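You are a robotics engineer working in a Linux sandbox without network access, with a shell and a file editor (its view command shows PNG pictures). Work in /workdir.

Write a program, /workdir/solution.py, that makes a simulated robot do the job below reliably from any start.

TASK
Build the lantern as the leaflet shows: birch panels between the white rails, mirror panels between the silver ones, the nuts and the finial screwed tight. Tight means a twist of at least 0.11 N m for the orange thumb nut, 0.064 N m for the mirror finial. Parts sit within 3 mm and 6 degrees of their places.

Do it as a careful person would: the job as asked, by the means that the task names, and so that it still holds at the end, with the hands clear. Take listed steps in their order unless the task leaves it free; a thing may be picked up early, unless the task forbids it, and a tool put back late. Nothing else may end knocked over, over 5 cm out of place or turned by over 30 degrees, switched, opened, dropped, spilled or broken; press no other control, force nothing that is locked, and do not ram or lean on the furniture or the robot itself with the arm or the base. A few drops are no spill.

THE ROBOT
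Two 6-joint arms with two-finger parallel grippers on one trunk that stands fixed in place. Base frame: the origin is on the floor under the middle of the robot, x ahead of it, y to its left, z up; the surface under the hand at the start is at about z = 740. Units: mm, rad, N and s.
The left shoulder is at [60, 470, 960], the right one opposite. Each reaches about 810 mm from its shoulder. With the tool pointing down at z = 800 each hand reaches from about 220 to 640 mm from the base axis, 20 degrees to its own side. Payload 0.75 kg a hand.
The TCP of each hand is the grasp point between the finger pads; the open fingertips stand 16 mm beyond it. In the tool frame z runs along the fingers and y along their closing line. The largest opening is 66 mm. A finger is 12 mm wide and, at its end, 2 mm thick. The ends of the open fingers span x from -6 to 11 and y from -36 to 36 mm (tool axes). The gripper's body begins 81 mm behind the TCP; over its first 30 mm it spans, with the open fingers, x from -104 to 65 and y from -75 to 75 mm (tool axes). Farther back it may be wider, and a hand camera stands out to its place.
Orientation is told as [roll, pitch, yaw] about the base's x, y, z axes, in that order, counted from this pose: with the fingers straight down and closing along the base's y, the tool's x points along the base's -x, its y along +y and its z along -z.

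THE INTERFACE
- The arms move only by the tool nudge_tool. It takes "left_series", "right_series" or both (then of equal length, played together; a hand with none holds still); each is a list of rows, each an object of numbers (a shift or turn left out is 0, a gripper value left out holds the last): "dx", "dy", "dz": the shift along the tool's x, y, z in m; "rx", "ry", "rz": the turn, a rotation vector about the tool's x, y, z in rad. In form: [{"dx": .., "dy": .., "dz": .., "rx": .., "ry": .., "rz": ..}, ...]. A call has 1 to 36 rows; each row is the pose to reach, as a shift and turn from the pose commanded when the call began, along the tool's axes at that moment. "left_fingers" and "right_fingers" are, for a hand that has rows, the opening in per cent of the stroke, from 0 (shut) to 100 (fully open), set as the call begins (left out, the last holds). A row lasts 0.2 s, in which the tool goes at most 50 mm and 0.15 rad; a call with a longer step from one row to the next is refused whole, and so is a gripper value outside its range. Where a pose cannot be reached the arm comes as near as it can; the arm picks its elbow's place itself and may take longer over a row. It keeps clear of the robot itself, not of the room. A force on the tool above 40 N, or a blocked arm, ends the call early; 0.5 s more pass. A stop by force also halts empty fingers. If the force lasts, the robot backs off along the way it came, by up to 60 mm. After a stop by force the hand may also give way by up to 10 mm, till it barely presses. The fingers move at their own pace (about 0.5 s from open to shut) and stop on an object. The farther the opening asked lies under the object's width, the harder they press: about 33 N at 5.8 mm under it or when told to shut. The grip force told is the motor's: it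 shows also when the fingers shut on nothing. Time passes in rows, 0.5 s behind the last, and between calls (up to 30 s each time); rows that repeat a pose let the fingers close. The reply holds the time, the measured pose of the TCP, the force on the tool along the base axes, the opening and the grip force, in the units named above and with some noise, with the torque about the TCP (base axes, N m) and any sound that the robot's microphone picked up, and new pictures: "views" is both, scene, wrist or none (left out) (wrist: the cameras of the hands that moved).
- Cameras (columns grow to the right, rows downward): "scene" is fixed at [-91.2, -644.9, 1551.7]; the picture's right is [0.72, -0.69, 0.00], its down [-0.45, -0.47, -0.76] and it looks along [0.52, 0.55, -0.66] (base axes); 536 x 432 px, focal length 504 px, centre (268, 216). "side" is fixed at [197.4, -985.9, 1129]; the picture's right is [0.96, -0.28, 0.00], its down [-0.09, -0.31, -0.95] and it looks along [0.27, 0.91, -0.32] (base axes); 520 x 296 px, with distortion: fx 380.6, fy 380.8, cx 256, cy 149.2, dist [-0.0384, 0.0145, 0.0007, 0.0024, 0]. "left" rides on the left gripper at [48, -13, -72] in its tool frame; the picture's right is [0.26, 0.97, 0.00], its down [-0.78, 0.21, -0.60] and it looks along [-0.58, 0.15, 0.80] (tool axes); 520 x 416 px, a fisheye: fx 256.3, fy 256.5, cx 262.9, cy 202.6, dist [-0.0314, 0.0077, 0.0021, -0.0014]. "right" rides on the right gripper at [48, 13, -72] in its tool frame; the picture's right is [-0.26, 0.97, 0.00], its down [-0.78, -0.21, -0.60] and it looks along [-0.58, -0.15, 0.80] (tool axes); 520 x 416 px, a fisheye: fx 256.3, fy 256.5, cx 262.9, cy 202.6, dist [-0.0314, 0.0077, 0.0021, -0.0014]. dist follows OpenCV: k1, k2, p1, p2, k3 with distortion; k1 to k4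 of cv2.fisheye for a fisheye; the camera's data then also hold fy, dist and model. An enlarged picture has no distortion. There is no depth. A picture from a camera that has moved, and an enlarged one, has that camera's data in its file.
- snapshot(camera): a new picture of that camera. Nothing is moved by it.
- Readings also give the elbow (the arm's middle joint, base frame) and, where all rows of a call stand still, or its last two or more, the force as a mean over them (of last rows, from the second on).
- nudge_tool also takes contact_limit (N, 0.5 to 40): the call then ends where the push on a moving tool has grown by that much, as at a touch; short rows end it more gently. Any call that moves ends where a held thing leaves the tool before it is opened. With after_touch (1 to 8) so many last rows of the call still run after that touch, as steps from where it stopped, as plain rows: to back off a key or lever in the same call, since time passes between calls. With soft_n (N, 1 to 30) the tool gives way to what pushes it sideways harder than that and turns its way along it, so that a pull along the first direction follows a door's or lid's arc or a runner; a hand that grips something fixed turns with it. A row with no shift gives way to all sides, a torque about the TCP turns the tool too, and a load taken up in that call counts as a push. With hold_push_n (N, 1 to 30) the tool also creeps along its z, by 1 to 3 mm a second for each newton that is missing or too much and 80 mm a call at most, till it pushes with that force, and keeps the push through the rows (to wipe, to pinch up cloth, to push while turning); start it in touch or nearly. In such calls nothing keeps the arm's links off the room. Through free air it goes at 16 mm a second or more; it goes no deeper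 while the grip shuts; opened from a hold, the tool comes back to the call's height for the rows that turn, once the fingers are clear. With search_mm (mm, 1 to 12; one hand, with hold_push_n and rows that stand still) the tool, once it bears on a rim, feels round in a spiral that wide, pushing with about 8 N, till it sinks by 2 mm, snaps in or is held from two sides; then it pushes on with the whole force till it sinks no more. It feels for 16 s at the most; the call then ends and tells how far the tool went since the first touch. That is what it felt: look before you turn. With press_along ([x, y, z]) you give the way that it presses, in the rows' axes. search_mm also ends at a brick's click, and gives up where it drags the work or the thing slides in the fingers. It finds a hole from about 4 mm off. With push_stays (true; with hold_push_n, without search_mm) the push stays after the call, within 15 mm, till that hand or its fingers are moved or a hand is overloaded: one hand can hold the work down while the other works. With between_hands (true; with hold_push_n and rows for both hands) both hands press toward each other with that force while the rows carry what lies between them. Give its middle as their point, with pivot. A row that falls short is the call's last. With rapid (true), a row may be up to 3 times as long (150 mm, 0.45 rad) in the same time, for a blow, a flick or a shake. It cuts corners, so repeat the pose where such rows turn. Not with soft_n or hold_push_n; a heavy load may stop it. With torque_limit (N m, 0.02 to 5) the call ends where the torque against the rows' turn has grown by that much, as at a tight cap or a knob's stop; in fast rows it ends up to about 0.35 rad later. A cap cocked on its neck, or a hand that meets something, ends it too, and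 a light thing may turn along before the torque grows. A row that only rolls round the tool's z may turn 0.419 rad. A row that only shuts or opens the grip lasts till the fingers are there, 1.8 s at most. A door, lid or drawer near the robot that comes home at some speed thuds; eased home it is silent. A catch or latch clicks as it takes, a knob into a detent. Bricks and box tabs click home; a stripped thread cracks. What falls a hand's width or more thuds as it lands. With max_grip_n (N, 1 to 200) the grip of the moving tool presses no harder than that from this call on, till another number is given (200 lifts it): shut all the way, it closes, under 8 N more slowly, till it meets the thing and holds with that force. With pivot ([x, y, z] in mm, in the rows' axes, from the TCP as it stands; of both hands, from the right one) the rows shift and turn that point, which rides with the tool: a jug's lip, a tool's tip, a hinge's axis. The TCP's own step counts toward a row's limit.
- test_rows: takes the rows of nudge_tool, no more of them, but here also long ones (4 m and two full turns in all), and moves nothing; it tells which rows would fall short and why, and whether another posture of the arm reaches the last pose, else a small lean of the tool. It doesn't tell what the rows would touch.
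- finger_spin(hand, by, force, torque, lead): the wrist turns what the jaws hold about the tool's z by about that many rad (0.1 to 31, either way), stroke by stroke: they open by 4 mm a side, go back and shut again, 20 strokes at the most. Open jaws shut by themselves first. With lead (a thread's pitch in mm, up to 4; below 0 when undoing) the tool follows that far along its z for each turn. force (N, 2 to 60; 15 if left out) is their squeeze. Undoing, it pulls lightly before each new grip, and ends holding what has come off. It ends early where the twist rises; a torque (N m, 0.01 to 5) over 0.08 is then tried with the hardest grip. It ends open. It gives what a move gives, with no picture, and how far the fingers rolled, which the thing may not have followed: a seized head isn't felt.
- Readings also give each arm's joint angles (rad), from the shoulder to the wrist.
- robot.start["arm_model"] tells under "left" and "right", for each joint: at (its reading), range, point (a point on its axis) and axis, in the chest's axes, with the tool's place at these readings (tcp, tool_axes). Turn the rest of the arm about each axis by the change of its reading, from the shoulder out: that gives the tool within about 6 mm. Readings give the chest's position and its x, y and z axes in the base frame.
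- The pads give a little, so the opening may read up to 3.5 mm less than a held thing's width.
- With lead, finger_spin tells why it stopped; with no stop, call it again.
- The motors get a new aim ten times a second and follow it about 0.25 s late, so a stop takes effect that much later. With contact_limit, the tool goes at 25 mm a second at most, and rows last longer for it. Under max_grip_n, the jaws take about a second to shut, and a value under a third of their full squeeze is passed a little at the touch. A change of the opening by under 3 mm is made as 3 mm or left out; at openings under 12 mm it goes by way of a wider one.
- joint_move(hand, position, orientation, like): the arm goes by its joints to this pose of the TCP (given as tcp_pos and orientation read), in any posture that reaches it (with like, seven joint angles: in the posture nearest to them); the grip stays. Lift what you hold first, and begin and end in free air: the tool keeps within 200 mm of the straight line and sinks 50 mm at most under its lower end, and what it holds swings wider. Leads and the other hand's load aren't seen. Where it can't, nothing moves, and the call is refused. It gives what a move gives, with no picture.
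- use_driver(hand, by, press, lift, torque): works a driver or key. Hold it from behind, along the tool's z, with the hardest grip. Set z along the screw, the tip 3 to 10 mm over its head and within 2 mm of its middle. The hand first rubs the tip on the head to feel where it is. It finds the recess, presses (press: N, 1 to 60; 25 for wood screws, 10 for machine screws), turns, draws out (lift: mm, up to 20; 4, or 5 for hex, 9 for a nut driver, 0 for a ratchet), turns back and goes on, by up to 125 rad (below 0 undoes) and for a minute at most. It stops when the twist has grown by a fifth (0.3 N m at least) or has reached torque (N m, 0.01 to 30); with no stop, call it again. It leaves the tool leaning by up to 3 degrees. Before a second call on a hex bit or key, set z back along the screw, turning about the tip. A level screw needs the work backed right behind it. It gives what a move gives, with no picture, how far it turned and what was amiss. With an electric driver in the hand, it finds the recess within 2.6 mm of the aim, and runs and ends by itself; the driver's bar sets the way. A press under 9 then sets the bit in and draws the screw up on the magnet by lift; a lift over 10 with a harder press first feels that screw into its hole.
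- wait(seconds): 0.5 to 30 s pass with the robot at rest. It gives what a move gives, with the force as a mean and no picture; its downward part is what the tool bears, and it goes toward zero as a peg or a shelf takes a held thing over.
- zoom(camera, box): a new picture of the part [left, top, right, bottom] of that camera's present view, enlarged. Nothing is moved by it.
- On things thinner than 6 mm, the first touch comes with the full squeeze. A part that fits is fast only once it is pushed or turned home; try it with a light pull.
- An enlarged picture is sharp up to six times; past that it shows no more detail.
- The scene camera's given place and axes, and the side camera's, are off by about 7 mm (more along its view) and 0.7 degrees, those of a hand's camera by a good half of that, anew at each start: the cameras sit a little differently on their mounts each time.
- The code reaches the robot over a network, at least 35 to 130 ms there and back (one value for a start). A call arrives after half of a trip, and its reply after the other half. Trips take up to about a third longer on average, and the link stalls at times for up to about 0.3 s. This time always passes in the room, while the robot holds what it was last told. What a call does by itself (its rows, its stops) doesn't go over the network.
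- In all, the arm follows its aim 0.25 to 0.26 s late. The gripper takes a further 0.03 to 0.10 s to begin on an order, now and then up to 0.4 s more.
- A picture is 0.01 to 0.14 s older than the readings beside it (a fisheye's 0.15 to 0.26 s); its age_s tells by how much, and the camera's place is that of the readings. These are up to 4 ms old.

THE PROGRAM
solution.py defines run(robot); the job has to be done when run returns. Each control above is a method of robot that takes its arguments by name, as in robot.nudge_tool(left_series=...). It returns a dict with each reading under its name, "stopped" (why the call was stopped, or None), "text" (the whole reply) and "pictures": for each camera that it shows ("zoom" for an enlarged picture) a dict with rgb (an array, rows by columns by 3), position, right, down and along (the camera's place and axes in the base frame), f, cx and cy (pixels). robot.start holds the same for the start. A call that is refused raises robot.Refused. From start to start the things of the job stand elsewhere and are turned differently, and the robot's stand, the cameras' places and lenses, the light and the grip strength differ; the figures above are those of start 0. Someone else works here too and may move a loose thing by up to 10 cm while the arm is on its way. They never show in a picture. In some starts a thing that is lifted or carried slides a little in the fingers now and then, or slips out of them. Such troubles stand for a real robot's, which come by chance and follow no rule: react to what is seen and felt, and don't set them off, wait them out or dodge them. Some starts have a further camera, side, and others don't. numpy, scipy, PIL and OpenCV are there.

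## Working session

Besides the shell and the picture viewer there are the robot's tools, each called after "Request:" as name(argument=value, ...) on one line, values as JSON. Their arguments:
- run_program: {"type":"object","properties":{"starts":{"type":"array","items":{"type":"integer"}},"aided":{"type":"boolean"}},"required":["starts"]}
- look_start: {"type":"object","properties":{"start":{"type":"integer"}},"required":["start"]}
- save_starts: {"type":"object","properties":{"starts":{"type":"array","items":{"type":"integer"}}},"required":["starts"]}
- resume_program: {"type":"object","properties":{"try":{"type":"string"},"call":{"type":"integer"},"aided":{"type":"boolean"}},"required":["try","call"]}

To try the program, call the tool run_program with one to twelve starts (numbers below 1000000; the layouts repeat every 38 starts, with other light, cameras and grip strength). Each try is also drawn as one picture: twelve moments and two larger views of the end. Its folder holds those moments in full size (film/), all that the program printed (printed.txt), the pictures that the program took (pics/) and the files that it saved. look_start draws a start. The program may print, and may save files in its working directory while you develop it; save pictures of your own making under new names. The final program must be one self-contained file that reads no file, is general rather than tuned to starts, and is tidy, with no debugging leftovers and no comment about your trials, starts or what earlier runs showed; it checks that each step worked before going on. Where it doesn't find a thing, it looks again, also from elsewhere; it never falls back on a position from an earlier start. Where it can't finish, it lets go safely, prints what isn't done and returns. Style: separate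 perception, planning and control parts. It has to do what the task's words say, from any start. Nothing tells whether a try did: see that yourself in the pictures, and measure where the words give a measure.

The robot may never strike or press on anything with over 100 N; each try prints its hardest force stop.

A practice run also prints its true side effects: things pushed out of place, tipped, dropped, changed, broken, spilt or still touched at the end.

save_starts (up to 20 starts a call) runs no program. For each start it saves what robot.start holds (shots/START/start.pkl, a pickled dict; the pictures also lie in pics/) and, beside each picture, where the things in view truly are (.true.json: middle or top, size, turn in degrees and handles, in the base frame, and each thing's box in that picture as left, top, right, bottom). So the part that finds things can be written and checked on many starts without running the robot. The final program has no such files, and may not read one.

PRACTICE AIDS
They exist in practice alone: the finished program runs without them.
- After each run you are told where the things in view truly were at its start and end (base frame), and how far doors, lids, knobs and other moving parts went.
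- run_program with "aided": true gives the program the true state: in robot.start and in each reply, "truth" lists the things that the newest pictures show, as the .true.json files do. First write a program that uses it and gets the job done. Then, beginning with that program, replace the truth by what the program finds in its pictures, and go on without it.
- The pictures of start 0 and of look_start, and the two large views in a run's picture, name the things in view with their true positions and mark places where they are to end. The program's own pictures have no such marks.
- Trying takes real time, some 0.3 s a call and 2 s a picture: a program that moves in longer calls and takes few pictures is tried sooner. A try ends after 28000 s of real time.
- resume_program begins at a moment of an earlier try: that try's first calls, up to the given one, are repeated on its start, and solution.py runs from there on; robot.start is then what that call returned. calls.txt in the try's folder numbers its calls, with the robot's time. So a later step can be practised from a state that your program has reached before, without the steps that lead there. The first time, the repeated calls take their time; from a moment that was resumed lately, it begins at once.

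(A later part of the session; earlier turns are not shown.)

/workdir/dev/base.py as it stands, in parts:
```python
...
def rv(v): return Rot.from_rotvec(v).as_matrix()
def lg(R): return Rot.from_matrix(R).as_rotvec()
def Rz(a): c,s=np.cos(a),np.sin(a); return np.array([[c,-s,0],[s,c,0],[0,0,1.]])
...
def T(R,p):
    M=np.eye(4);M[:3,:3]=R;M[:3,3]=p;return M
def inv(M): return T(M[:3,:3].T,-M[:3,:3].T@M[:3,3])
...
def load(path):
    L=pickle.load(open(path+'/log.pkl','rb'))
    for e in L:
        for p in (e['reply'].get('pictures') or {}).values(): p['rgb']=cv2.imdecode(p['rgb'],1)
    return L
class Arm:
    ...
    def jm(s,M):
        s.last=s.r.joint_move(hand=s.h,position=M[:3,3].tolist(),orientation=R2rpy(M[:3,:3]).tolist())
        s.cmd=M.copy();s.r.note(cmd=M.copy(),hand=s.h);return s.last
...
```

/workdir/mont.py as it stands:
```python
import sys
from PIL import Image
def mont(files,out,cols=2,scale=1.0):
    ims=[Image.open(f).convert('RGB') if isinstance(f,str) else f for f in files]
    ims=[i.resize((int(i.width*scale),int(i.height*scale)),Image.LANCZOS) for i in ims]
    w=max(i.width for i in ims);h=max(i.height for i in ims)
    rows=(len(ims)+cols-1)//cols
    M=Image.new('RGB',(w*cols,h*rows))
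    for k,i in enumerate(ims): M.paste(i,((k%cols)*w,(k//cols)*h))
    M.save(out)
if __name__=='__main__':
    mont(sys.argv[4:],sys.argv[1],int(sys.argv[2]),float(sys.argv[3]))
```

```bash
cd /workdir
ls -l --time-style=full-iso runs/004_start0/log.pkl runs/004_start38/log.pkl runs/004*/solution.py; grep -n "^ax\|wait" runs/004_start0/printed.txt | head -48 | cut -d: -f2- | sed 's/  */ /g'; python3 - <<'E'
import sys; sys.path.insert(0,'dev')
from base import *
L=load('runs/004_start0')
print([(i,c[0]) for i,e in enumerate(L) for c in (e['reply'].get('pictures') or {})])
E
```

```text
-rw-r--r-- 1 agent agent 28130827 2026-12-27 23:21:26.058542018 +0000 runs/004_start0/log.pkl
-rw-r--r-- 1 agent agent     8134 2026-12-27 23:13:26.613060902 +0000 runs/004_start0/solution.py
-rw-r--r-- 1 agent agent 26203992 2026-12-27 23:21:36.618541543 +0000 runs/004_start38/log.pkl
-rw-r--r-- 1 agent agent     8134 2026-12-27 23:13:26.471276816 +0000 runs/004_start38/solution.py
ax0 +1 r t21.0 dp [ -4.3 -2.3 -14.1] dq [ 5.84 21.57 11.25 -6.3 0.49 8.84] F [1.0, 1.6, -2.2]
ax0 +1 r t21.8 dp [ -4.8 -3.8 -13.6] dq [ 4.95 15.54 18.65 -7.57 -2.92 8.92] F [-2.1, -2.3, -2.5]
ax0 +1 r t22.5 dp [ -4.3 -4.4 -11.5] dq [ 3.43 9.72 20.65 -8.3 -4.16 8.03] F [-4.6, -4.6, -1.9]
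 wait r t25.1 dp [ -3.8 -3.7 -11. ] dq [ 3.03 10.65 18.01 -6.41 -4.43 6.21] F [-3.0, -3.8, -1.8]
ax0 +1 r t25.8 dp [-4. -3. -8.1] dq [ 4.97 4.56 18.11 -9.14 -5.51 10.07] F [-4.5, -5.3, -1.0]
 wait r t28.4 dp [-3.2 -3. -8. ] dq [ 3.38 5.89 15.79 -8.13 -4.51 7.85] F [-3.2, -3.7, -0.7]
ax0 +1 r t29.1 dp [-3.3 -3.5 -7.5] dq [ 1.81 3.79 16.94 -4.38 -3.52 1.64] F [-5.2, -5.4, 0.5]
ax0 +1 r t29.8 dp [-3.9 -3. -8.3] dq [ 3.76 4.89 18.26 -5.68 -5.99 4.32] F [-4.8, -5.1, -1.3]
ax0 +1 r t30.6 dp [-4. -3.5 -8.1] dq [ 4. 3.16 20.01 -8.77 -6.14 8.69] F [-5.4, -5.6, 0.0]
ax0 -1 r t31.3 dp [-0.9 -3.4 -8. ] dq [-1.77 9.18 10.82 -5.07 -2.83 0.67] F [-2.4, -3.5, 0.4]
ax0 -1 r t32.1 dp [ 0.4 -1.9 -8.4] dq [-2.67 15.64 2.85 -1.92 -1.21 -1.6 ] F [3.2, 3.9, 0.4]
ax0 -1 r t32.8 dp [ -0.3 -2.4 -11.2] dq [-1.86 20.27 4.48 -3.23 -0.48 1.05] F [4.5, 5.8, 1.2]
ax0 -1 r t33.6 dp [ -0.1 -2.5 -13.2] dq [-2.2 25.53 2.87 -3.61 0.88 1.98] F [5.9, 6.8, -0.4]
ax0 -1 r t34.3 dp [ -0.9 -1.9 -15.1] dq [-0.71 30.03 2.35 -1.22 0.94 1.55] F [5.5, 6.6, -0.3]
ax0 -1 r t35.1 dp [ -0.5 -1.7 -14.7] dq [-0.75 30.68 0.11 -2.49 2.53 2.59] F [6.6, 6.4, -0.5]
ax0 -1 r t35.8 dp [ -1.2 -2.2 -13.3] dq [-0.2 26.23 1.58 -2.53 5.52 3.2 ] F [5.1, 6.7, -1.1]
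ax1 +1 r t36.6 dp [ -2.6 -3.9 -13.6] dq [-0.09 20.2 11.34 -2.36 1.81 3.23] F [0.0, -0.7, -2.2]
ax1 +1 r t37.4 dp [ -3.2 -5.7 -12.8] dq [-1.17 12.02 21.32 -3.13 -3.98 2.9 ] F [-3.1, -3.5, -2.0]
ax1 +1 r t38.1 dp [-2.6 -5.7 -9.6] dq [-2.74 5.27 21.18 -0.79 -4.11 -2.15] F [-3.5, -4.9, -2.1]
ax1 +1 r t38.9 dp [-1.9 -5.7 -7.1] dq [-3.88 0.66 20.04 -0.66 -3.35 -2.37] F [-5.0, -6.2, -0.7]
ax1 +1 r t39.6 dp [-2.2 -5.3 -7.5] dq [-2.41 1.57 20.15 -2.15 -4.34 1.09] F [-4.1, -6.2, -0.4]
 wait r t42.2 dp [-2. -4.9 -7.2] dq [-2.6 1.57 19.63 -0.83 -5.86 -1.93] F [-3.6, -5.9, -0.7]
ax1 +1 r t42.9 dp [-2.4 -4.7 -7.2] dq [-1.06 2.11 18.18 -2.86 -2.89 2.88] F [-4.9, -6.5, -1.7]
ax1 +1 r t43.6 dp [-2.2 -5.2 -7.1] dq [-2.18 1.06 19.33 -2.05 -2.99 1.28] F [-3.4, -6.4, -1.3]
 wait r t46.2 dp [-1.9 -4.8 -6.8] dq [-2.36 1.25 18.53 -1.42 -4.41 -0.3 ] F [-2.8, -6.4, -1.1]
ax1 -1 r t46.9 dp [-1.9 -1.7 -6.7] dq [ 2.79 9.37 5.59 -6.37 2.55 6.27] F [-0.6, 0.7, 0.9]
ax1 -1 r t47.7 dp [-1.8 0. -8.1] dq [ 4.63 16.43 -0.18 -6.04 3.23 7.69] F [2.9, 4.5, 0.5]
ax1 -1 r t48.4 dp [ -1.5 -1.4 -11.6] dq [ 3.4 22.62 1.14 -9.82 4.76 9.5 ] F [4.2, 5.6, -0.1]
ax1 -1 r t49.2 dp [ -2. -1.2 -14.6] dq [ 3.83 28.81 1.92 -7.48 2.7 6.28] F [5.8, 7.5, -0.7]
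ax1 -1 r t49.9 dp [ -1.1 -1.2 -14.1] dq [ 2.09 29.73 -1.06 -6.63 4.72 3.97] F [5.4, 8.1, -0.4]
ax1 -1 r t50.7 dp [ -1.8 -1.5 -14.7] dq [ 3.5 28.8 2.82 -9.05 1.76 8.96] F [5.1, 7.9, -1.6]
ax1 -1 r t51.4 dp [ -1.2 -1.1 -13.3] dq [ 1.96 27.91 -0.29 -5.17 3.71 4.48] F [5.8, 7.4, -1.8]
ax2 +1 r t52.2 dp [ -1.4 -1.3 -14.7] dq [ 2.56 27.71 6.14 -7.11 -5.51 6.53] F [4.0, 4.9, -2.9]
ax2 +1 r t53.0 dp [ -2.4 -2.5 -16.2] dq [ 2.69 27.18 11.01 -7.12 -4.86 6.6 ] F [2.4, 3.6, -3.0]
ax2 +1 r t53.7 dp [ -3. -3.7 -18.9] dq [ 2.01 29.96 14.99 -6.64 -4.61 5.57] F [-0.4, 1.8, -3.5]
ax2 +1 r t54.5 dp [ -4. -4.8 -19.5] dq [ 2.3 26.95 20.93 -6.74 -5.54 5.87] F [0.4, 0.1, -5.5]
ax2 +1 r t55.2 dp [ -3.4 -4.1 -18.7] dq [ 2.19 28.07 16.24 -6.59 -1.98 5.6 ] F [0.1, 1.4, -5.1]
ax2 +1 r t56.0 dp [ -3.2 -4.3 -19.4] dq [ 1.46 28.56 18.06 -6.12 -4.29 4.55] F [0.0, 0.0, -5.9]
ax2 +1 r t56.7 dp [ -3.3 -4.1 -20.2] dq [ 1.99 29.53 19.53 -6.36 -6.73 5.18] F [-0.1, 0.5, -5.2]
 wait r t59.2 dp [ -3. -3.8 -18.6] dq [ 2.25 27.69 16.84 -7.64 -4.18 8.21] F [0.2, -0.1, -4.8]
ax2 -1 r t60.0 dp [ -2.8 -3.5 -15.3] dq [ 1.92 23.69 11.06 -6.32 3.59 5.1 ] F [2.8, 3.6, -1.5]
ax2 -1 r t60.7 dp [ -1.9 -2.1 -11.4] dq [ 2.31 19.57 5.23 -6.6 4.54 5.7 ] F [2.3, 2.8, -0.7]
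ax2 -1 r t61.5 dp [-1. -0.9 -8.2] dq [ 1.86 16.33 0.44 -4.87 4.56 4.04] F [3.2, 5.1, 1.0]
ax2 -1 r t62.2 dp [-0.8 -0.6 -5.7] dq [ 1.72 11.49 -0.05 -4.2 3.89 2.52] F [2.8, 2.8, 1.9]
ax2 -1 r t63.0 dp [-0.9 -0.7 -4.3] dq [ 1.76 8.77 -1.03 -4.26 6.59 2.63] F [1.6, 2.0, 2.3]
ax2 -1 r t63.7 dp [-0.8 -0.5 -2.6] dq [ 2.6 4.55 0.55 -7.06 3.24 6.5 ] F [0.9, 1.1, 3.1]
ax2 -1 r t64.5 dp [-0.9 -0.6 -2. ] dq [ 2.64 2.89 1.01 -7.17 3.44 6.66] F [1.3, 0.9, 3.3]
ax0 +1 l t134.9 dp [ -2.5 2.8 -14.2] dq [ 0.4 25.06 5.61 0.17 5.66 -1.18] F [3.0, -4.1, -1.5]
[(0, 's'), (0, 'r'), (0, 'l'), (0, 's'), (3, 'r'), (4, 'z'), (5, 'r'), (6, 'z'), (8, 'r'), (9, 'z'), (10, 'r'), (11, 'z'), (12, 'r'), (13, 'z'), (30, 'r'), (47, 'r'), (63, 'r'), (65, 'r'), (66, 'z'), (68, 'r'), (69, 'z'), (70, 'r'), (71, 'r'), (72, 'r'), (73, 'r'), (74, 'r'), (75, 'r'), (76, 'z'), (77, 'r'), (78, 'r'), (79, 'r'), (80, 'r'), (81, 'z'), (82, 'r'), (83, 'z'), (84, 'r'), (85, 'z'), (86, 'r'), (87, 'z'), (89, 'l'), (90, 'z'), (91, 'l'), (92, 'z'), (94, 'l'), (95, 'z'), (96, 'l'), (97, 'z'), (98, 'l'), (99, 'z'), (115, 'l'), (131, 'l'), (146, 'l'), (148, 'l'), (149, 'z'), (151, 'l'), (152, 'z'), (153, 'l'), (154, 'l'), (155, 'l'), (156, 'l'), (157, 'l'), (158, 'l'), (159, 'z'), (160, 'l'), (161, 'l'), (162, 'l'), (163, 'l'), (164, 'z'), (165, 'l'), (166, 'z'), (167, 'l'), (168, 'z'), (169, 'l'), (170, 'z'), (171, 'l'), (172, 'l'), (173, 'l'), (174, 'l')]
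```

```bash
cd /workdir; cat > show.py <<'E'
import sys; sys.path.insert(0,'dev')
from base import *
from mont import mont
from PIL import Image
def pics(L,idx):
    ims=[]
    for i in idx:
        for c,p in (L[i]['reply'].get('pictures') or {}).items():
            im=p['rgb'].copy();cv2.putText(im,str(i),(5,25),0,0.8,(255,255,0),2);ims.append(Image.fromarray(im))
    return ims
if __name__=='__main__':
    mont(pics(load(sys.argv[1]),[int(a) for a in sys.argv[4:]]),'tmp/a.png',int(sys.argv[2]),float(sys.argv[3]))
E
python3 show.py runs/004_start0 3 1.25 4 6 13 76 92 159
```

```text
(no output)
```

View /workdir/tmp/a.png

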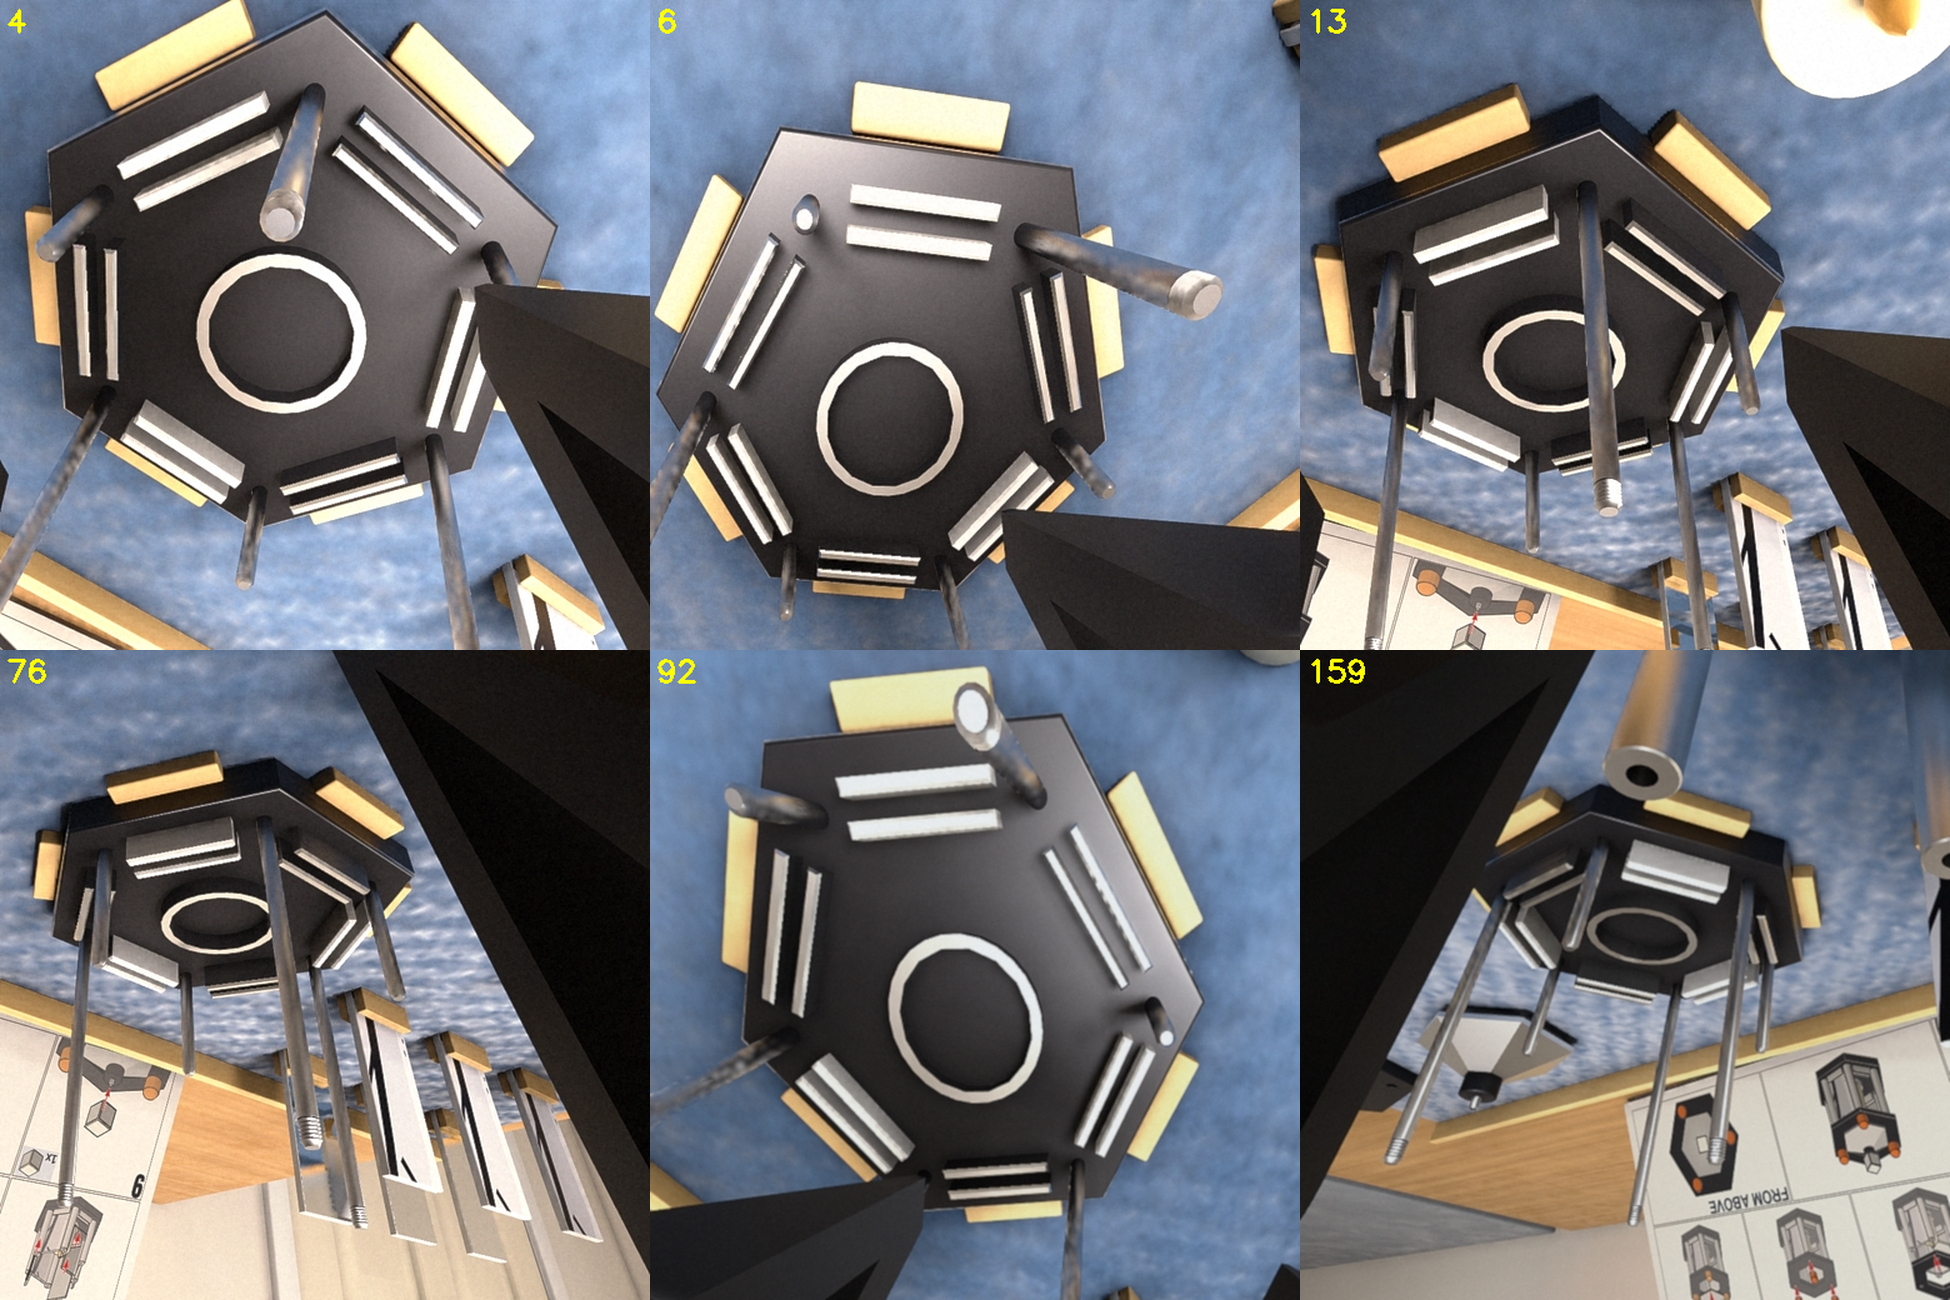

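```bash
cd /workdir; cat > dev/vis.py <<'E'
class View:
    def __init__(s,p):
        s.rgb=p['rgb'];s.f=np.array([p['f'],p.get('fy',p['f'])]);s.c=np.array([p['cx'],p['cy']],float)
        s.k=p['dist'] if p.get('model')=='fisheye' else None
        s.told=T(Rot.from_matrix(np.array([p['right'],p['down'],p['along']]).T).as_matrix(),p['position'])
        s.img=cv2.GaussianBlur(s.rgb.astype(np.float32),(0,0),0.7)
    def uv(s,c):
        if s.k is None: return c[...,:2]/np.maximum(c[...,2:],1e-3)*s.f+s.c+OFF
        r=np.maximum(np.hypot(c[...,0],c[...,1]),1e-9);th=np.arctan2(r,c[...,2]);t2=th*th;k=s.k
        return c[...,:2]*(th*(1+t2*(k[0]+t2*(k[1]+t2*(k[2]+t2*k[3]))))/r)[...,None]*s.f+s.c+OFF
    def sample(s,uv,img=None):
        uv=uv.astype(np.float32)
        return cv2.remap(s.img if img is None else img,uv[...,0],uv[...,1],cv2.INTER_LINEAR,borderMode=cv2.BORDER_REPLICATE)
    def inside(s,uv,m=3):
        h,w=s.rgb.shape[:2];return (uv[...,0]>m)&(uv[...,0]<w-1-m)&(uv[...,1]>m)&(uv[...,1]<h-1-m)
OFF=-0.5
def ap(M,P): return np.asarray(P)@M[:3,:3].T+M[:3,3]
def ex(x): return T(rv(x[3:]),x[:3])
def seg(a,b,out,step=2.,trim=0.6):
    a,b=np.array(a,float),np.array(b,float);l=np.linalg.norm(b-a);n=max(1,int(round((l-2*trim)/step)))
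    t=(b-a)/l;P=a+np.outer(trim+(np.arange(n)+.5)/n*(l-2*trim),t)
    return np.c_[P,np.tile(t,(n,1)),np.tile(out,(n,1))]
def circ(r,z,sgn=1,n=48,c=(0,0)):
    a=(np.arange(n)+.5)*2*np.pi/n;u=np.c_[np.cos(a),np.sin(a),0*a]
    return np.c_[u*r+[c[0],c[1],z],-u[:,1],u[:,0],0*a,u*sgn]
def tf(M,E): return np.c_[ap(M,E[:,:3]),E[:,3:6]@M[:3,:3].T,E[:,6:9]@M[:3,:3].T,E[:,9:]]
def normals(v,M,E):
    c=ap(M,E[:,:3]);u=v.uv(c);t=v.uv(c+0.05*E[:,3:6]@M[:3,:3].T)-u;t/=np.linalg.norm(t,axis=1)[:,None]+1e-12
    n=np.c_[t[:,1],-t[:,0]];o=v.uv(c+0.05*E[:,6:9]@M[:3,:3].T)-u
    n*=np.where((o*n).sum(1)<0,-1,1)[:,None]
    return u,t,n
def search(v,M,E,rad,minc=3):
    """E[:,9]: +1 inside brighter, -1 darker, 0 any. returns u,n,offset,strength"""
    u,t,n=normals(v,M,E);k=np.arange(-np.ceil(rad)-1.5,np.ceil(rad)+1.6,0.5)
    pts=u[:,None]+k[None,:,None]*n[:,None]
    S=sum(v.sample(pts+a*t[:,None]) for a in (-1.5,0,1.5))/3
    G=S[:,:-2]-S[:,2:];pol=E[:,9:10]
    g=np.where(pol==0,np.sqrt((G**2).mean(2)),G.mean(2)*pol);k=k[1:-1]
    pk=(g[:,1:-1]>=g[:,:-2])&(g[:,1:-1]>g[:,2:])&(g[:,1:-1]>minc)
    sc=np.where(pk,np.sqrt(np.abs(g[:,1:-1]))*np.exp(-0.5*(k[1:-1]/(0.8*rad))**2),0);j=sc.argmax(1)+1;i=np.arange(len(E))
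    a,b,c=g[i,j-1],g[i,j],g[i,j+1];d=k[j]+0.25*(a-c)/np.minimum(a-2*b+c,-1e-6)
    ok=(sc.max(1)>0)&v.inside(u)
    return u,n,np.where(ok,d,0),np.where(ok,b,0)
def jac(v,M,P,n):
    c=ap(M,P);g=np.stack([((v.uv(c+0.01*M[:3,a])-v.uv(c))*n).sum(1)/0.01 for a in range(3)],1)
    return np.c_[g,np.cross(P,g)]
def fit(v,M0,edges,info,rads=(8,5,3,2,2)):
    M=M0.copy()
    for rad in rads:
        E=edges(inv(M)[:3,3]);u,n,d,g=search(v,M,E,rad);J=jac(v,M,E[:,:3],n);w0=np.minimum(g/15,1)
        D=inv(M0)@M;x0=np.r_[D[:3,3],lg(D[:3,:3])];x=np.zeros(6)
        for sc in (rad,rad/2,rad/4,rad/4):
            r=d-J@x;w=w0/(1+(r/max(sc,.5))**2)**2/max(sc,.5)**2*0.3
            H=J.T@(J*w[:,None])+info;x=np.linalg.solve(H,J.T@(w*d)-info@x0)
        M=M@ex(x)
    return M,((np.abs(d-J@x)<1)&(g>0)).sum()/max(1,v.inside(u).sum()),H
def draw(v,M,E,sc=2,im=None,col=(255,0,0)):
    if im is None: im=cv2.resize(v.rgb,None,fx=sc,fy=sc,interpolation=cv2.INTER_CUBIC)
    for u in (v.uv(ap(M,E[:,:3]))+.5)*sc-.5:
        if np.abs(u).max()<5000: cv2.circle(im,(int(u[0]*16),int(u[1]*16)),12,col,-1,cv2.LINE_AA,4)
    return im
def pol(E,p): return np.c_[E,np.full(len(E),p)]
def cyl_sides(c,r,z0,z1,eye,step=3.,n=None):
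    d=np.array([c[0]-eye[0],c[1]-eye[1]]);D=np.linalg.norm(d);d/=D;s=min(r/D,.99);out=[]
    for sg in (1,-1):
        o=np.r_[-s*d+sg*np.sqrt(1-s*s)*np.array([-d[1],d[0]]),0];b=np.r_[c[0],c[1],0]+r*o
        out.append(seg(b+[0,0,z0],b+[0,0,z1],o,step if n is None else (z1-z0-1.2)/n))
    return np.vstack(out)
E
cat > fitbase.py <<'E'
import sys
exec(open('dev/base.py').read());exec(open('dev/vis.py').read())
from mont import mont
from PIL import Image
G=dict(Rp=83.,hp=14.,a1=50.5,a2=53.3,a3=59.3,a4=62.1,l=21.,hr=24.,ri=23.,ro=26.5,hg=22.,Rr=65.,rr=3.,zl=131.,zs=70.,rt=2.,b1=74.,b2=86.,bl=22.,bh=8.)
def base_edges(g,eye,rods=True):
    E=[]
    for k in range(6):
        e=[]
        for a,b in ((g['a1'],g['a2']),(g['a3'],g['a4'])):
            l,h=g['l'],g['hr']
            e+=[pol(seg((a,-l,h),(a,l,h),(-1,0,0),(2*l-1.2)/14),1),pol(seg((b,-l,h),(b,l,h),(1,0,0),(2*l-1.2)/14),1)]
            e+=[pol(seg((a,s*l,h),(b,s*l,h),(0,s,0),(b-a-1.2)/2),1) for s in (1,-1)]
        R=g['Rp'];e+=[pol(seg((R*.866025,-R/2,g['hp']),(R*.866025,R/2,g['hp']),(1,0,0),(R-1.2)/20),0)]
        if rods:
            l,h=g['bl'],g['bh'];e+=[pol(seg((g['b2'],-l,h),(g['b2'],l,h),(1,0,0),(2*l-1.2)/8),1)]
        E.append(tf(T(Rz(k*np.pi/3),0),np.vstack(e)))
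        if rods:
            a=k*np.pi/3+np.pi/6;c=g['Rr']*np.array([np.cos(a),np.sin(a)]);z=g['zl'] if k%2==0 else g['zs']
            E+=[pol(cyl_sides(c,g['rr'],g['hp']+12,z-10,eye,n=16 if k%2==0 else 8),0),pol(circ(g['rt'],z,1,10,c),0)]
    E+=[pol(circ(g['ri'],g['hg'],-1),1),pol(circ(g['ro'],g['hg'],1),1)]
    return np.vstack(E)
def coarse(v,C,B,g,yaws=(0,)):
    xs=np.arange(-130,131,1.);X=np.stack(np.broadcast_arrays(xs[:,None],xs[None,:],g['hr']),-1)
    uv=v.uv(ap(inv(C)@B,X));o=v.sample(uv).min(2)*v.inside(uv)
    o=cv2.morphologyEx(o,cv2.MORPH_TOPHAT,np.ones((9,9),np.uint8));o=cv2.GaussianBlur(o,(0,0),1.2)
    best=(-1,)
    t=np.arange(-70,71,1.);x,y=np.meshgrid(t,t,indexing='ij')
    for sc in (.92,.96,1,1.04,1.08):
      for yaw in np.radians([-6,-3,0,3,6]):
        r=np.hypot(x,y)/sc;a=(np.arctan2(y,x)-yaw+np.pi/6)%(np.pi/3)-np.pi/6;u=r*np.cos(a);w=np.abs(r*np.sin(a))
        m=((r>g['ri'])&(r<g['ro']))|((w<g['l'])&(((u>g['a1'])&(u<g['a2']))|((u>g['a3'])&(u<g['a4']))))
        c=cv2.matchTemplate(o,cv2.GaussianBlur(m.astype(np.float32),(0,0),1.2),cv2.TM_CCOEFF_NORMED);i=np.unravel_index(c.argmax(),c.shape)
        if c.max()>best[0]: best=(c.max(),sc,yaw,i)
    s,sc,yaw,i=best;p=np.array([i[0]-60.,i[1]-60.,g['hr']]);eye=(inv(B)@C)[:3,3];p=eye+(p-eye)/sc-[0,0,g['hr']]
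    return inv(C)@B@T(Rz(yaw),p),s
if __name__=='__main__':
    L=load('runs/004_start0');B=T(Rz(np.pi/3),[430,0,750]);ims=[]
    for i in (4,6,13,76,92,159):
        v=View(list(L[i]['reply']['pictures'].values())[0])
        M,s=coarse(v,v.told,B,G)
        M,q,H=fit(v,M,lambda e:base_edges(G,e,False),np.diag([.01]*3+[100]*3),(10,8,6,4,3,2))
        W=v.told@M;print(i,s,q,W[:3,3],np.degrees(lg(W[:3,:3])))
        ims.append(Image.fromarray(draw(v,M,base_edges(G,inv(M)[:3,3]),1.25)))
    mont(ims,'tmp/a.png',3,1)
E
python3 fitbase.py
```

```text
4 0.7153927 0.5816666666666667 [424.02 -13.74 757.97] [ 5.17  3.44 60.65]
6 0.7223083 0.59 [419.53  -9.77 757.69] [ 6.19  2.81 61.62]
13 0.6333184 0.34 [439.39 -21.46 746.7 ] [ 0.87  0.86 58.35]
76 0.5703638 0.41333333333333333 [443.11 -21.53 752.62] [ 0.78  0.87 55.72]
92 0.8145397 0.5733333333333334 [436.65 -20.99 750.07] [-1.44  2.7  56.63]
159 0.50549245 0.5066666666666667 [431.15 -26.66 750.79] [-0.31  1.15 57.58]
```

View /workdir/tmp/a.png

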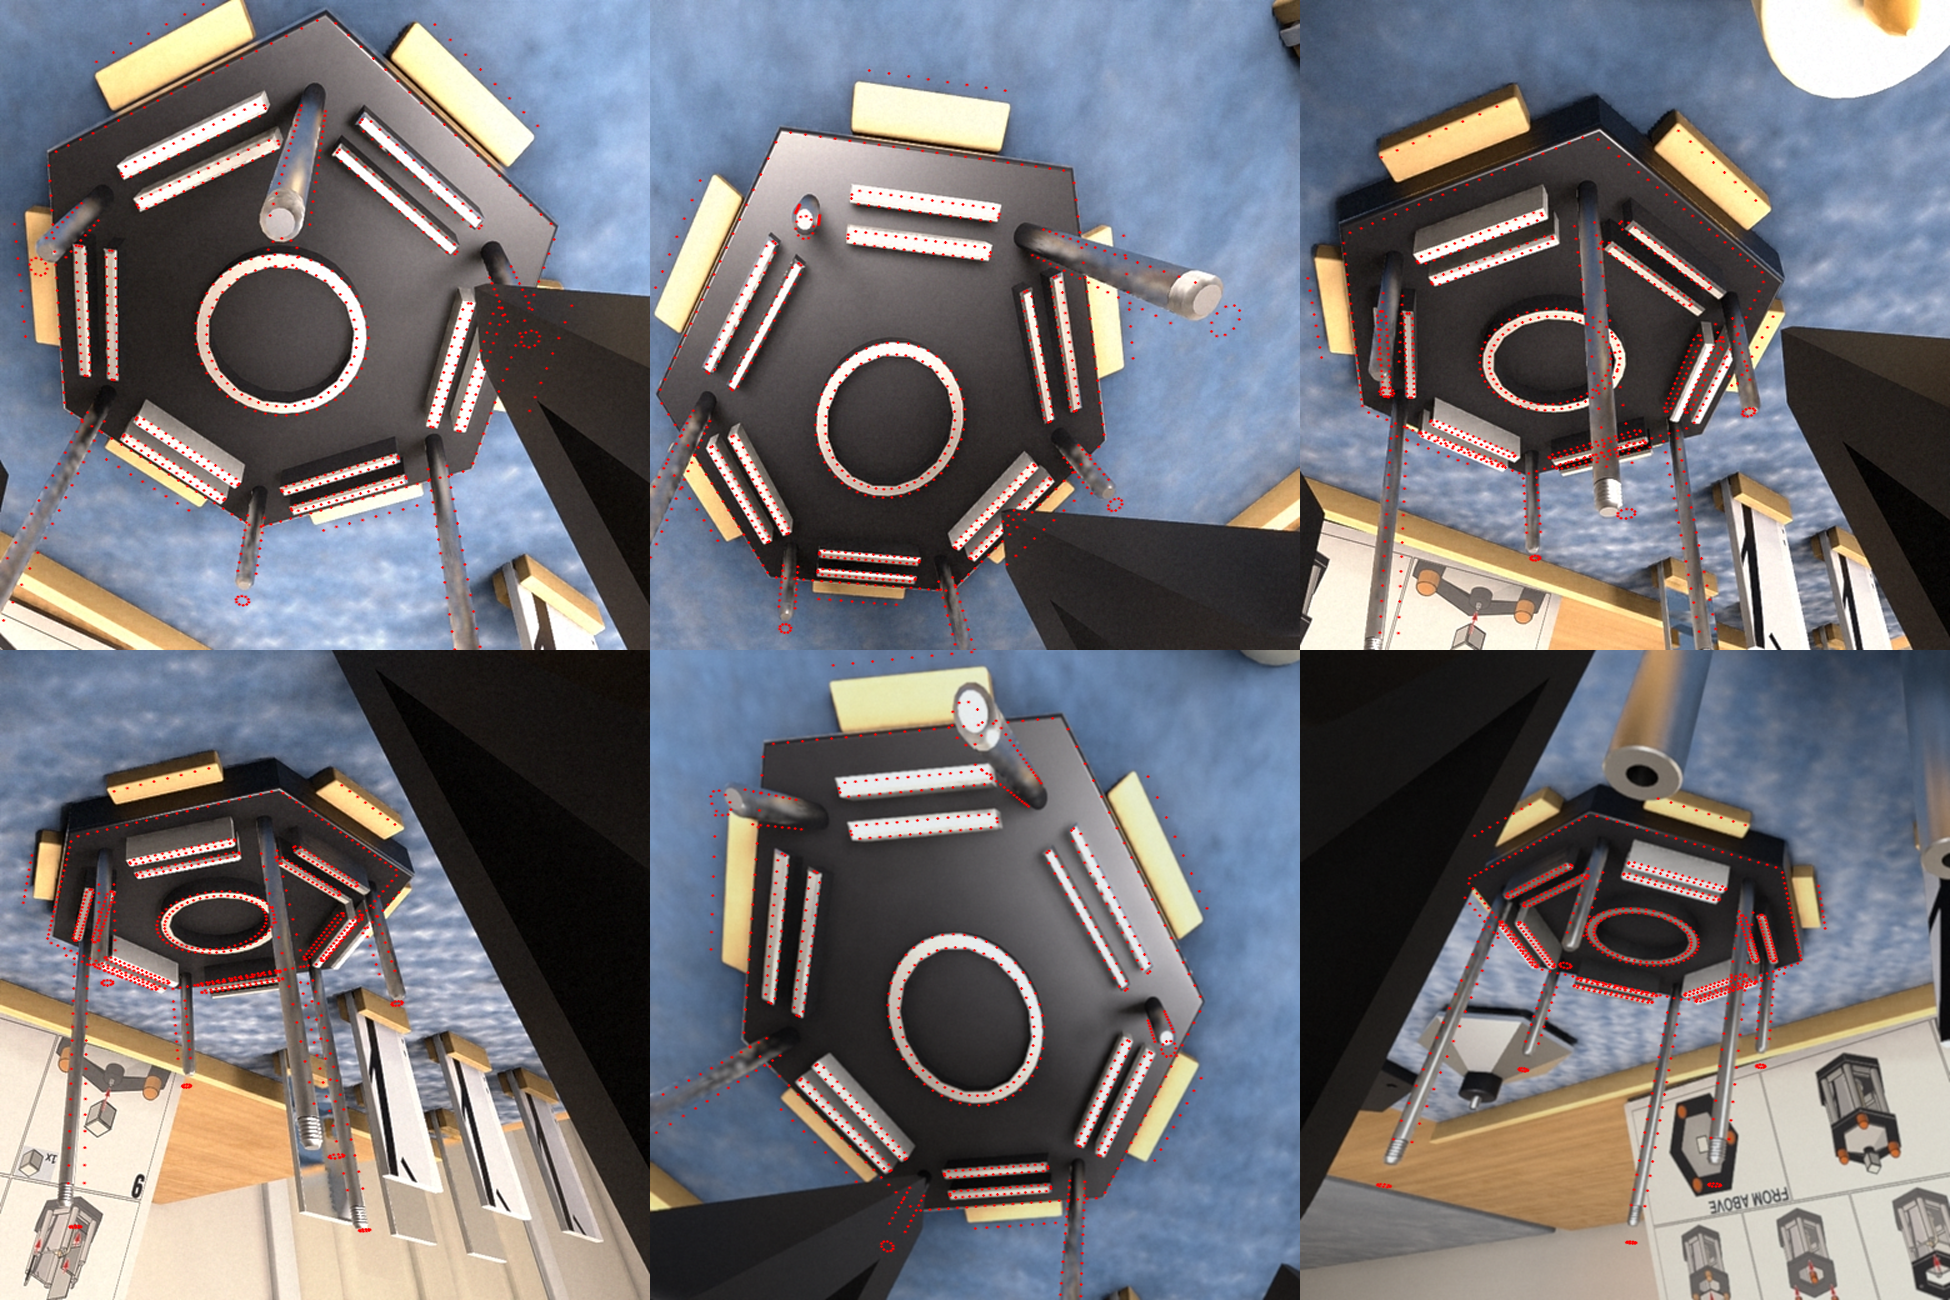

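```bash
cd /workdir; cat > bundle.py <<'E'
exec(open('dev/base.py').read());exec(open('dev/vis.py').read())
from mont import mont
from PIL import Image
def bundle(views,Ms,g,free,edges,rads,prior=None,verbose=True):
    """joint fit of model numbers g[free] and one pose per view; edges(g,eye)"""
    for rad in rads:
        data=[]
        for v,M in zip(views,Ms):
            eye=inv(M)[:3,3];E=edges(g,eye);u,n,d,s=search(v,M,E,rad);J=jac(v,M,E[:,:3],n)
            K=np.stack([((v.uv(ap(M,edges({**g,k:g[k]+.01},eye)[:,:3]))-u)*n).sum(1)/.01 for k in free],1)
            data.append((J,K,d,np.minimum(s/15,1)))
        xs=[np.zeros(6) for _ in views];y=np.zeros(len(free))
        for sc in (rad,rad/2,rad/4,rad/4,rad/4):
            S=np.eye(len(free))*.3;b=np.zeros(len(free));tmp=[]
            for i,((J,K,d,w0),x) in enumerate(zip(data,xs)):
                r=d-J@x-K@y;w=w0/(1+(r/max(sc,.5))**2)**2
                A=J.T@(J*w[:,None])+(np.diag([.001]*3+[10]*3) if prior is None else prior);B=J.T@(K*w[:,None]);a=J.T@(w*d)
                Ai=np.linalg.inv(A);S+=K.T@(K*w[:,None])-B.T@Ai@B;b+=K.T@(w*d)-B.T@Ai@a;tmp.append((Ai,a,B))
            y=np.linalg.solve(S,b);xs=[Ai@(a-B@y) for Ai,a,B in tmp]
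        Ms=[M@ex(x) for M,x in zip(Ms,xs)];g={**g,**{k:g[k]+dy for k,dy in zip(free,y)}}
    q=[((np.abs(d-J@x-K@y)<1)&(w0>0)).mean() for (J,K,d,w0),x in zip(data,xs)]
    if verbose: print({k:round(float(x),2) for k,x in g.items()},np.array(q))
    return Ms,g
E
cat > fb2.py <<'E'
exec(open('bundle.py').read())
src=open('fitbase.py').read();exec(src[src.index('G=dict'):src.index("if __name__")])
G.update(b2=83.5,zl=128,zs=66,hg=20,ri=22.5,ro=26.3,hr=23,hp=14,Rr=65)
views=[];Ms=[]
for run,ids in (('runs/004_start0',(4,6,9,11,13,66,69,90,92,95,97,99,149,152,159)),('runs/004_start38',(4,6,9,11,66,69,90,92,95,97,149,152))):
    L=load(run);B=T(Rz(np.pi/3),[435,-18,750])
    for i in ids:
        v=View(list(L[i]['reply']['pictures'].values())[0])
        M,s=coarse(v,v.told,B,G)
        M,q,H=fit(v,M,lambda e:base_edges(G,e,False),np.diag([.01]*3+[100]*3),(10,8,6,4,3,2))
        if q>.5: views.append(v);Ms.append(M)
        else: print('drop',i,s,q)
free=[k for k in G if k not in ('Rp','hp','b1','bl')]
Ms,G=bundle(views,Ms,G,free,base_edges,(10,10,8,8,8,6,6,6,4,4,3,2,2))
Ms,G=bundle(views,Ms,G,free,base_edges,(8,6,4,3,2,2))
for v,M in zip(views,Ms): W=v.told@M;print(W[:3,3],np.degrees(lg(W[:3,:3]@Rz(-np.pi/3))))
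mont([Image.fromarray(draw(views[i],Ms[i],base_edges(G,inv(Ms[i])[:3,3]),1.25)) for i in (0,1,3,5,8,10)],'tmp/a.png',3,1)
E
python3 fb2.py
```

```text
drop 13 0.6185525 0.31666666666666665
drop 69 0.45288482 0.4533333333333333
{'Rp': 83.0, 'hp': 14.0, 'a1': 49.56, 'a2': 53.31, 'a3': 58.48, 'a4': 62.27, 'l': 20.94, 'hr': 25.64, 'ri': 21.97, 'ro': 25.87, 'hg': 22.91, 'Rr': 64.55, 'rr': 2.97, 'zl': 131.32, 'zs': 64.63, 'rt': 1.77, 'b1': 74.0, 'b2': 83.12, 'bl': 22.0, 'bh': 6.37} [0.83 0.82 0.83 0.8  0.77 0.72 0.77 0.78 0.73 0.78 0.79 0.69 0.77 0.84 0.81 0.81 0.8  0.75 0.57 0.71 0.76 0.76 0.74 0.77 0.68]
{'Rp': 83.0, 'hp': 14.0, 'a1': 49.56, 'a2': 53.31, 'a3': 58.48, 'a4': 62.27, 'l': 20.94, 'hr': 25.64, 'ri': 21.97, 'ro': 25.87, 'hg': 22.91, 'Rr': 64.55, 'rr': 2.97, 'zl': 131.32, 'zs': 64.63, 'rt': 1.77, 'b1': 74.0, 'b2': 83.12, 'bl': 22.0, 'bh': 6.37} [0.83 0.82 0.83 0.8  0.77 0.72 0.77 0.78 0.72 0.78 0.8  0.69 0.77 0.84 0.81 0.81 0.79 0.75 0.57 0.71 0.76 0.76 0.74 0.78 0.68]
[423.41 -14.21 758.28] [3.34 4.86 0.85]
[419.02  -9.4  758.32] [3.31 4.77 1.68]
[428.48  -9.27 757.94] [3.22 4.91 1.65]
[428.2  -19.99 755.65] [ 2.76  4.09 -0.67]
[424.75 -12.05 757.68] [2.54 3.74 0.09]
[431.87 -23.91 749.8 ] [-1.11  1.32 -3.07]
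[436.17 -21.22 750.61] [-1.87  1.01 -3.22]
[430.81 -20.41 750.04] [-0.89  0.67 -3.27]
[434.71 -23.03 751.01] [-0.58  0.57 -2.62]
[435.09 -22.21 752.17] [-0.07  0.14 -2.36]
[442.86 -15.68 750.24] [-0.87 -0.69 -2.65]
[441.71 -14.18 749.41] [ 0.02 -1.23 -1.92]
[429.42 -24.6  750.91] [-0.64  0.66 -2.34]
[428.4   -6.74 750.41] [ 3.35  4.83 -0.09]
[427.04 -13.85 750.74] [3.35 4.64 0.73]
[421.43  -4.83 750.21] [3.08 4.82 0.78]
[434.56 -11.27 750.41] [ 2.89  4.22 -1.6 ]
[428.05 -16.73 748.33] [ 2.73  3.9  -0.76]
[429.47 -14.29 749.22] [ 2.38  3.61 -1.75]
[434.8  -24.63 754.04] [-1.69  0.7  -2.59]
[438.57 -20.   753.41] [-1.38  0.47 -2.77]
[431.45 -21.79 753.13] [-1.53  1.06 -2.77]
[436.57 -23.03 755.35] [-1.17  0.1  -2.14]
[442.58 -13.63 753.23] [-0.43 -0.41 -2.09]
[439.91 -13.21 752.15] [-0.21 -0.42 -1.82]
```

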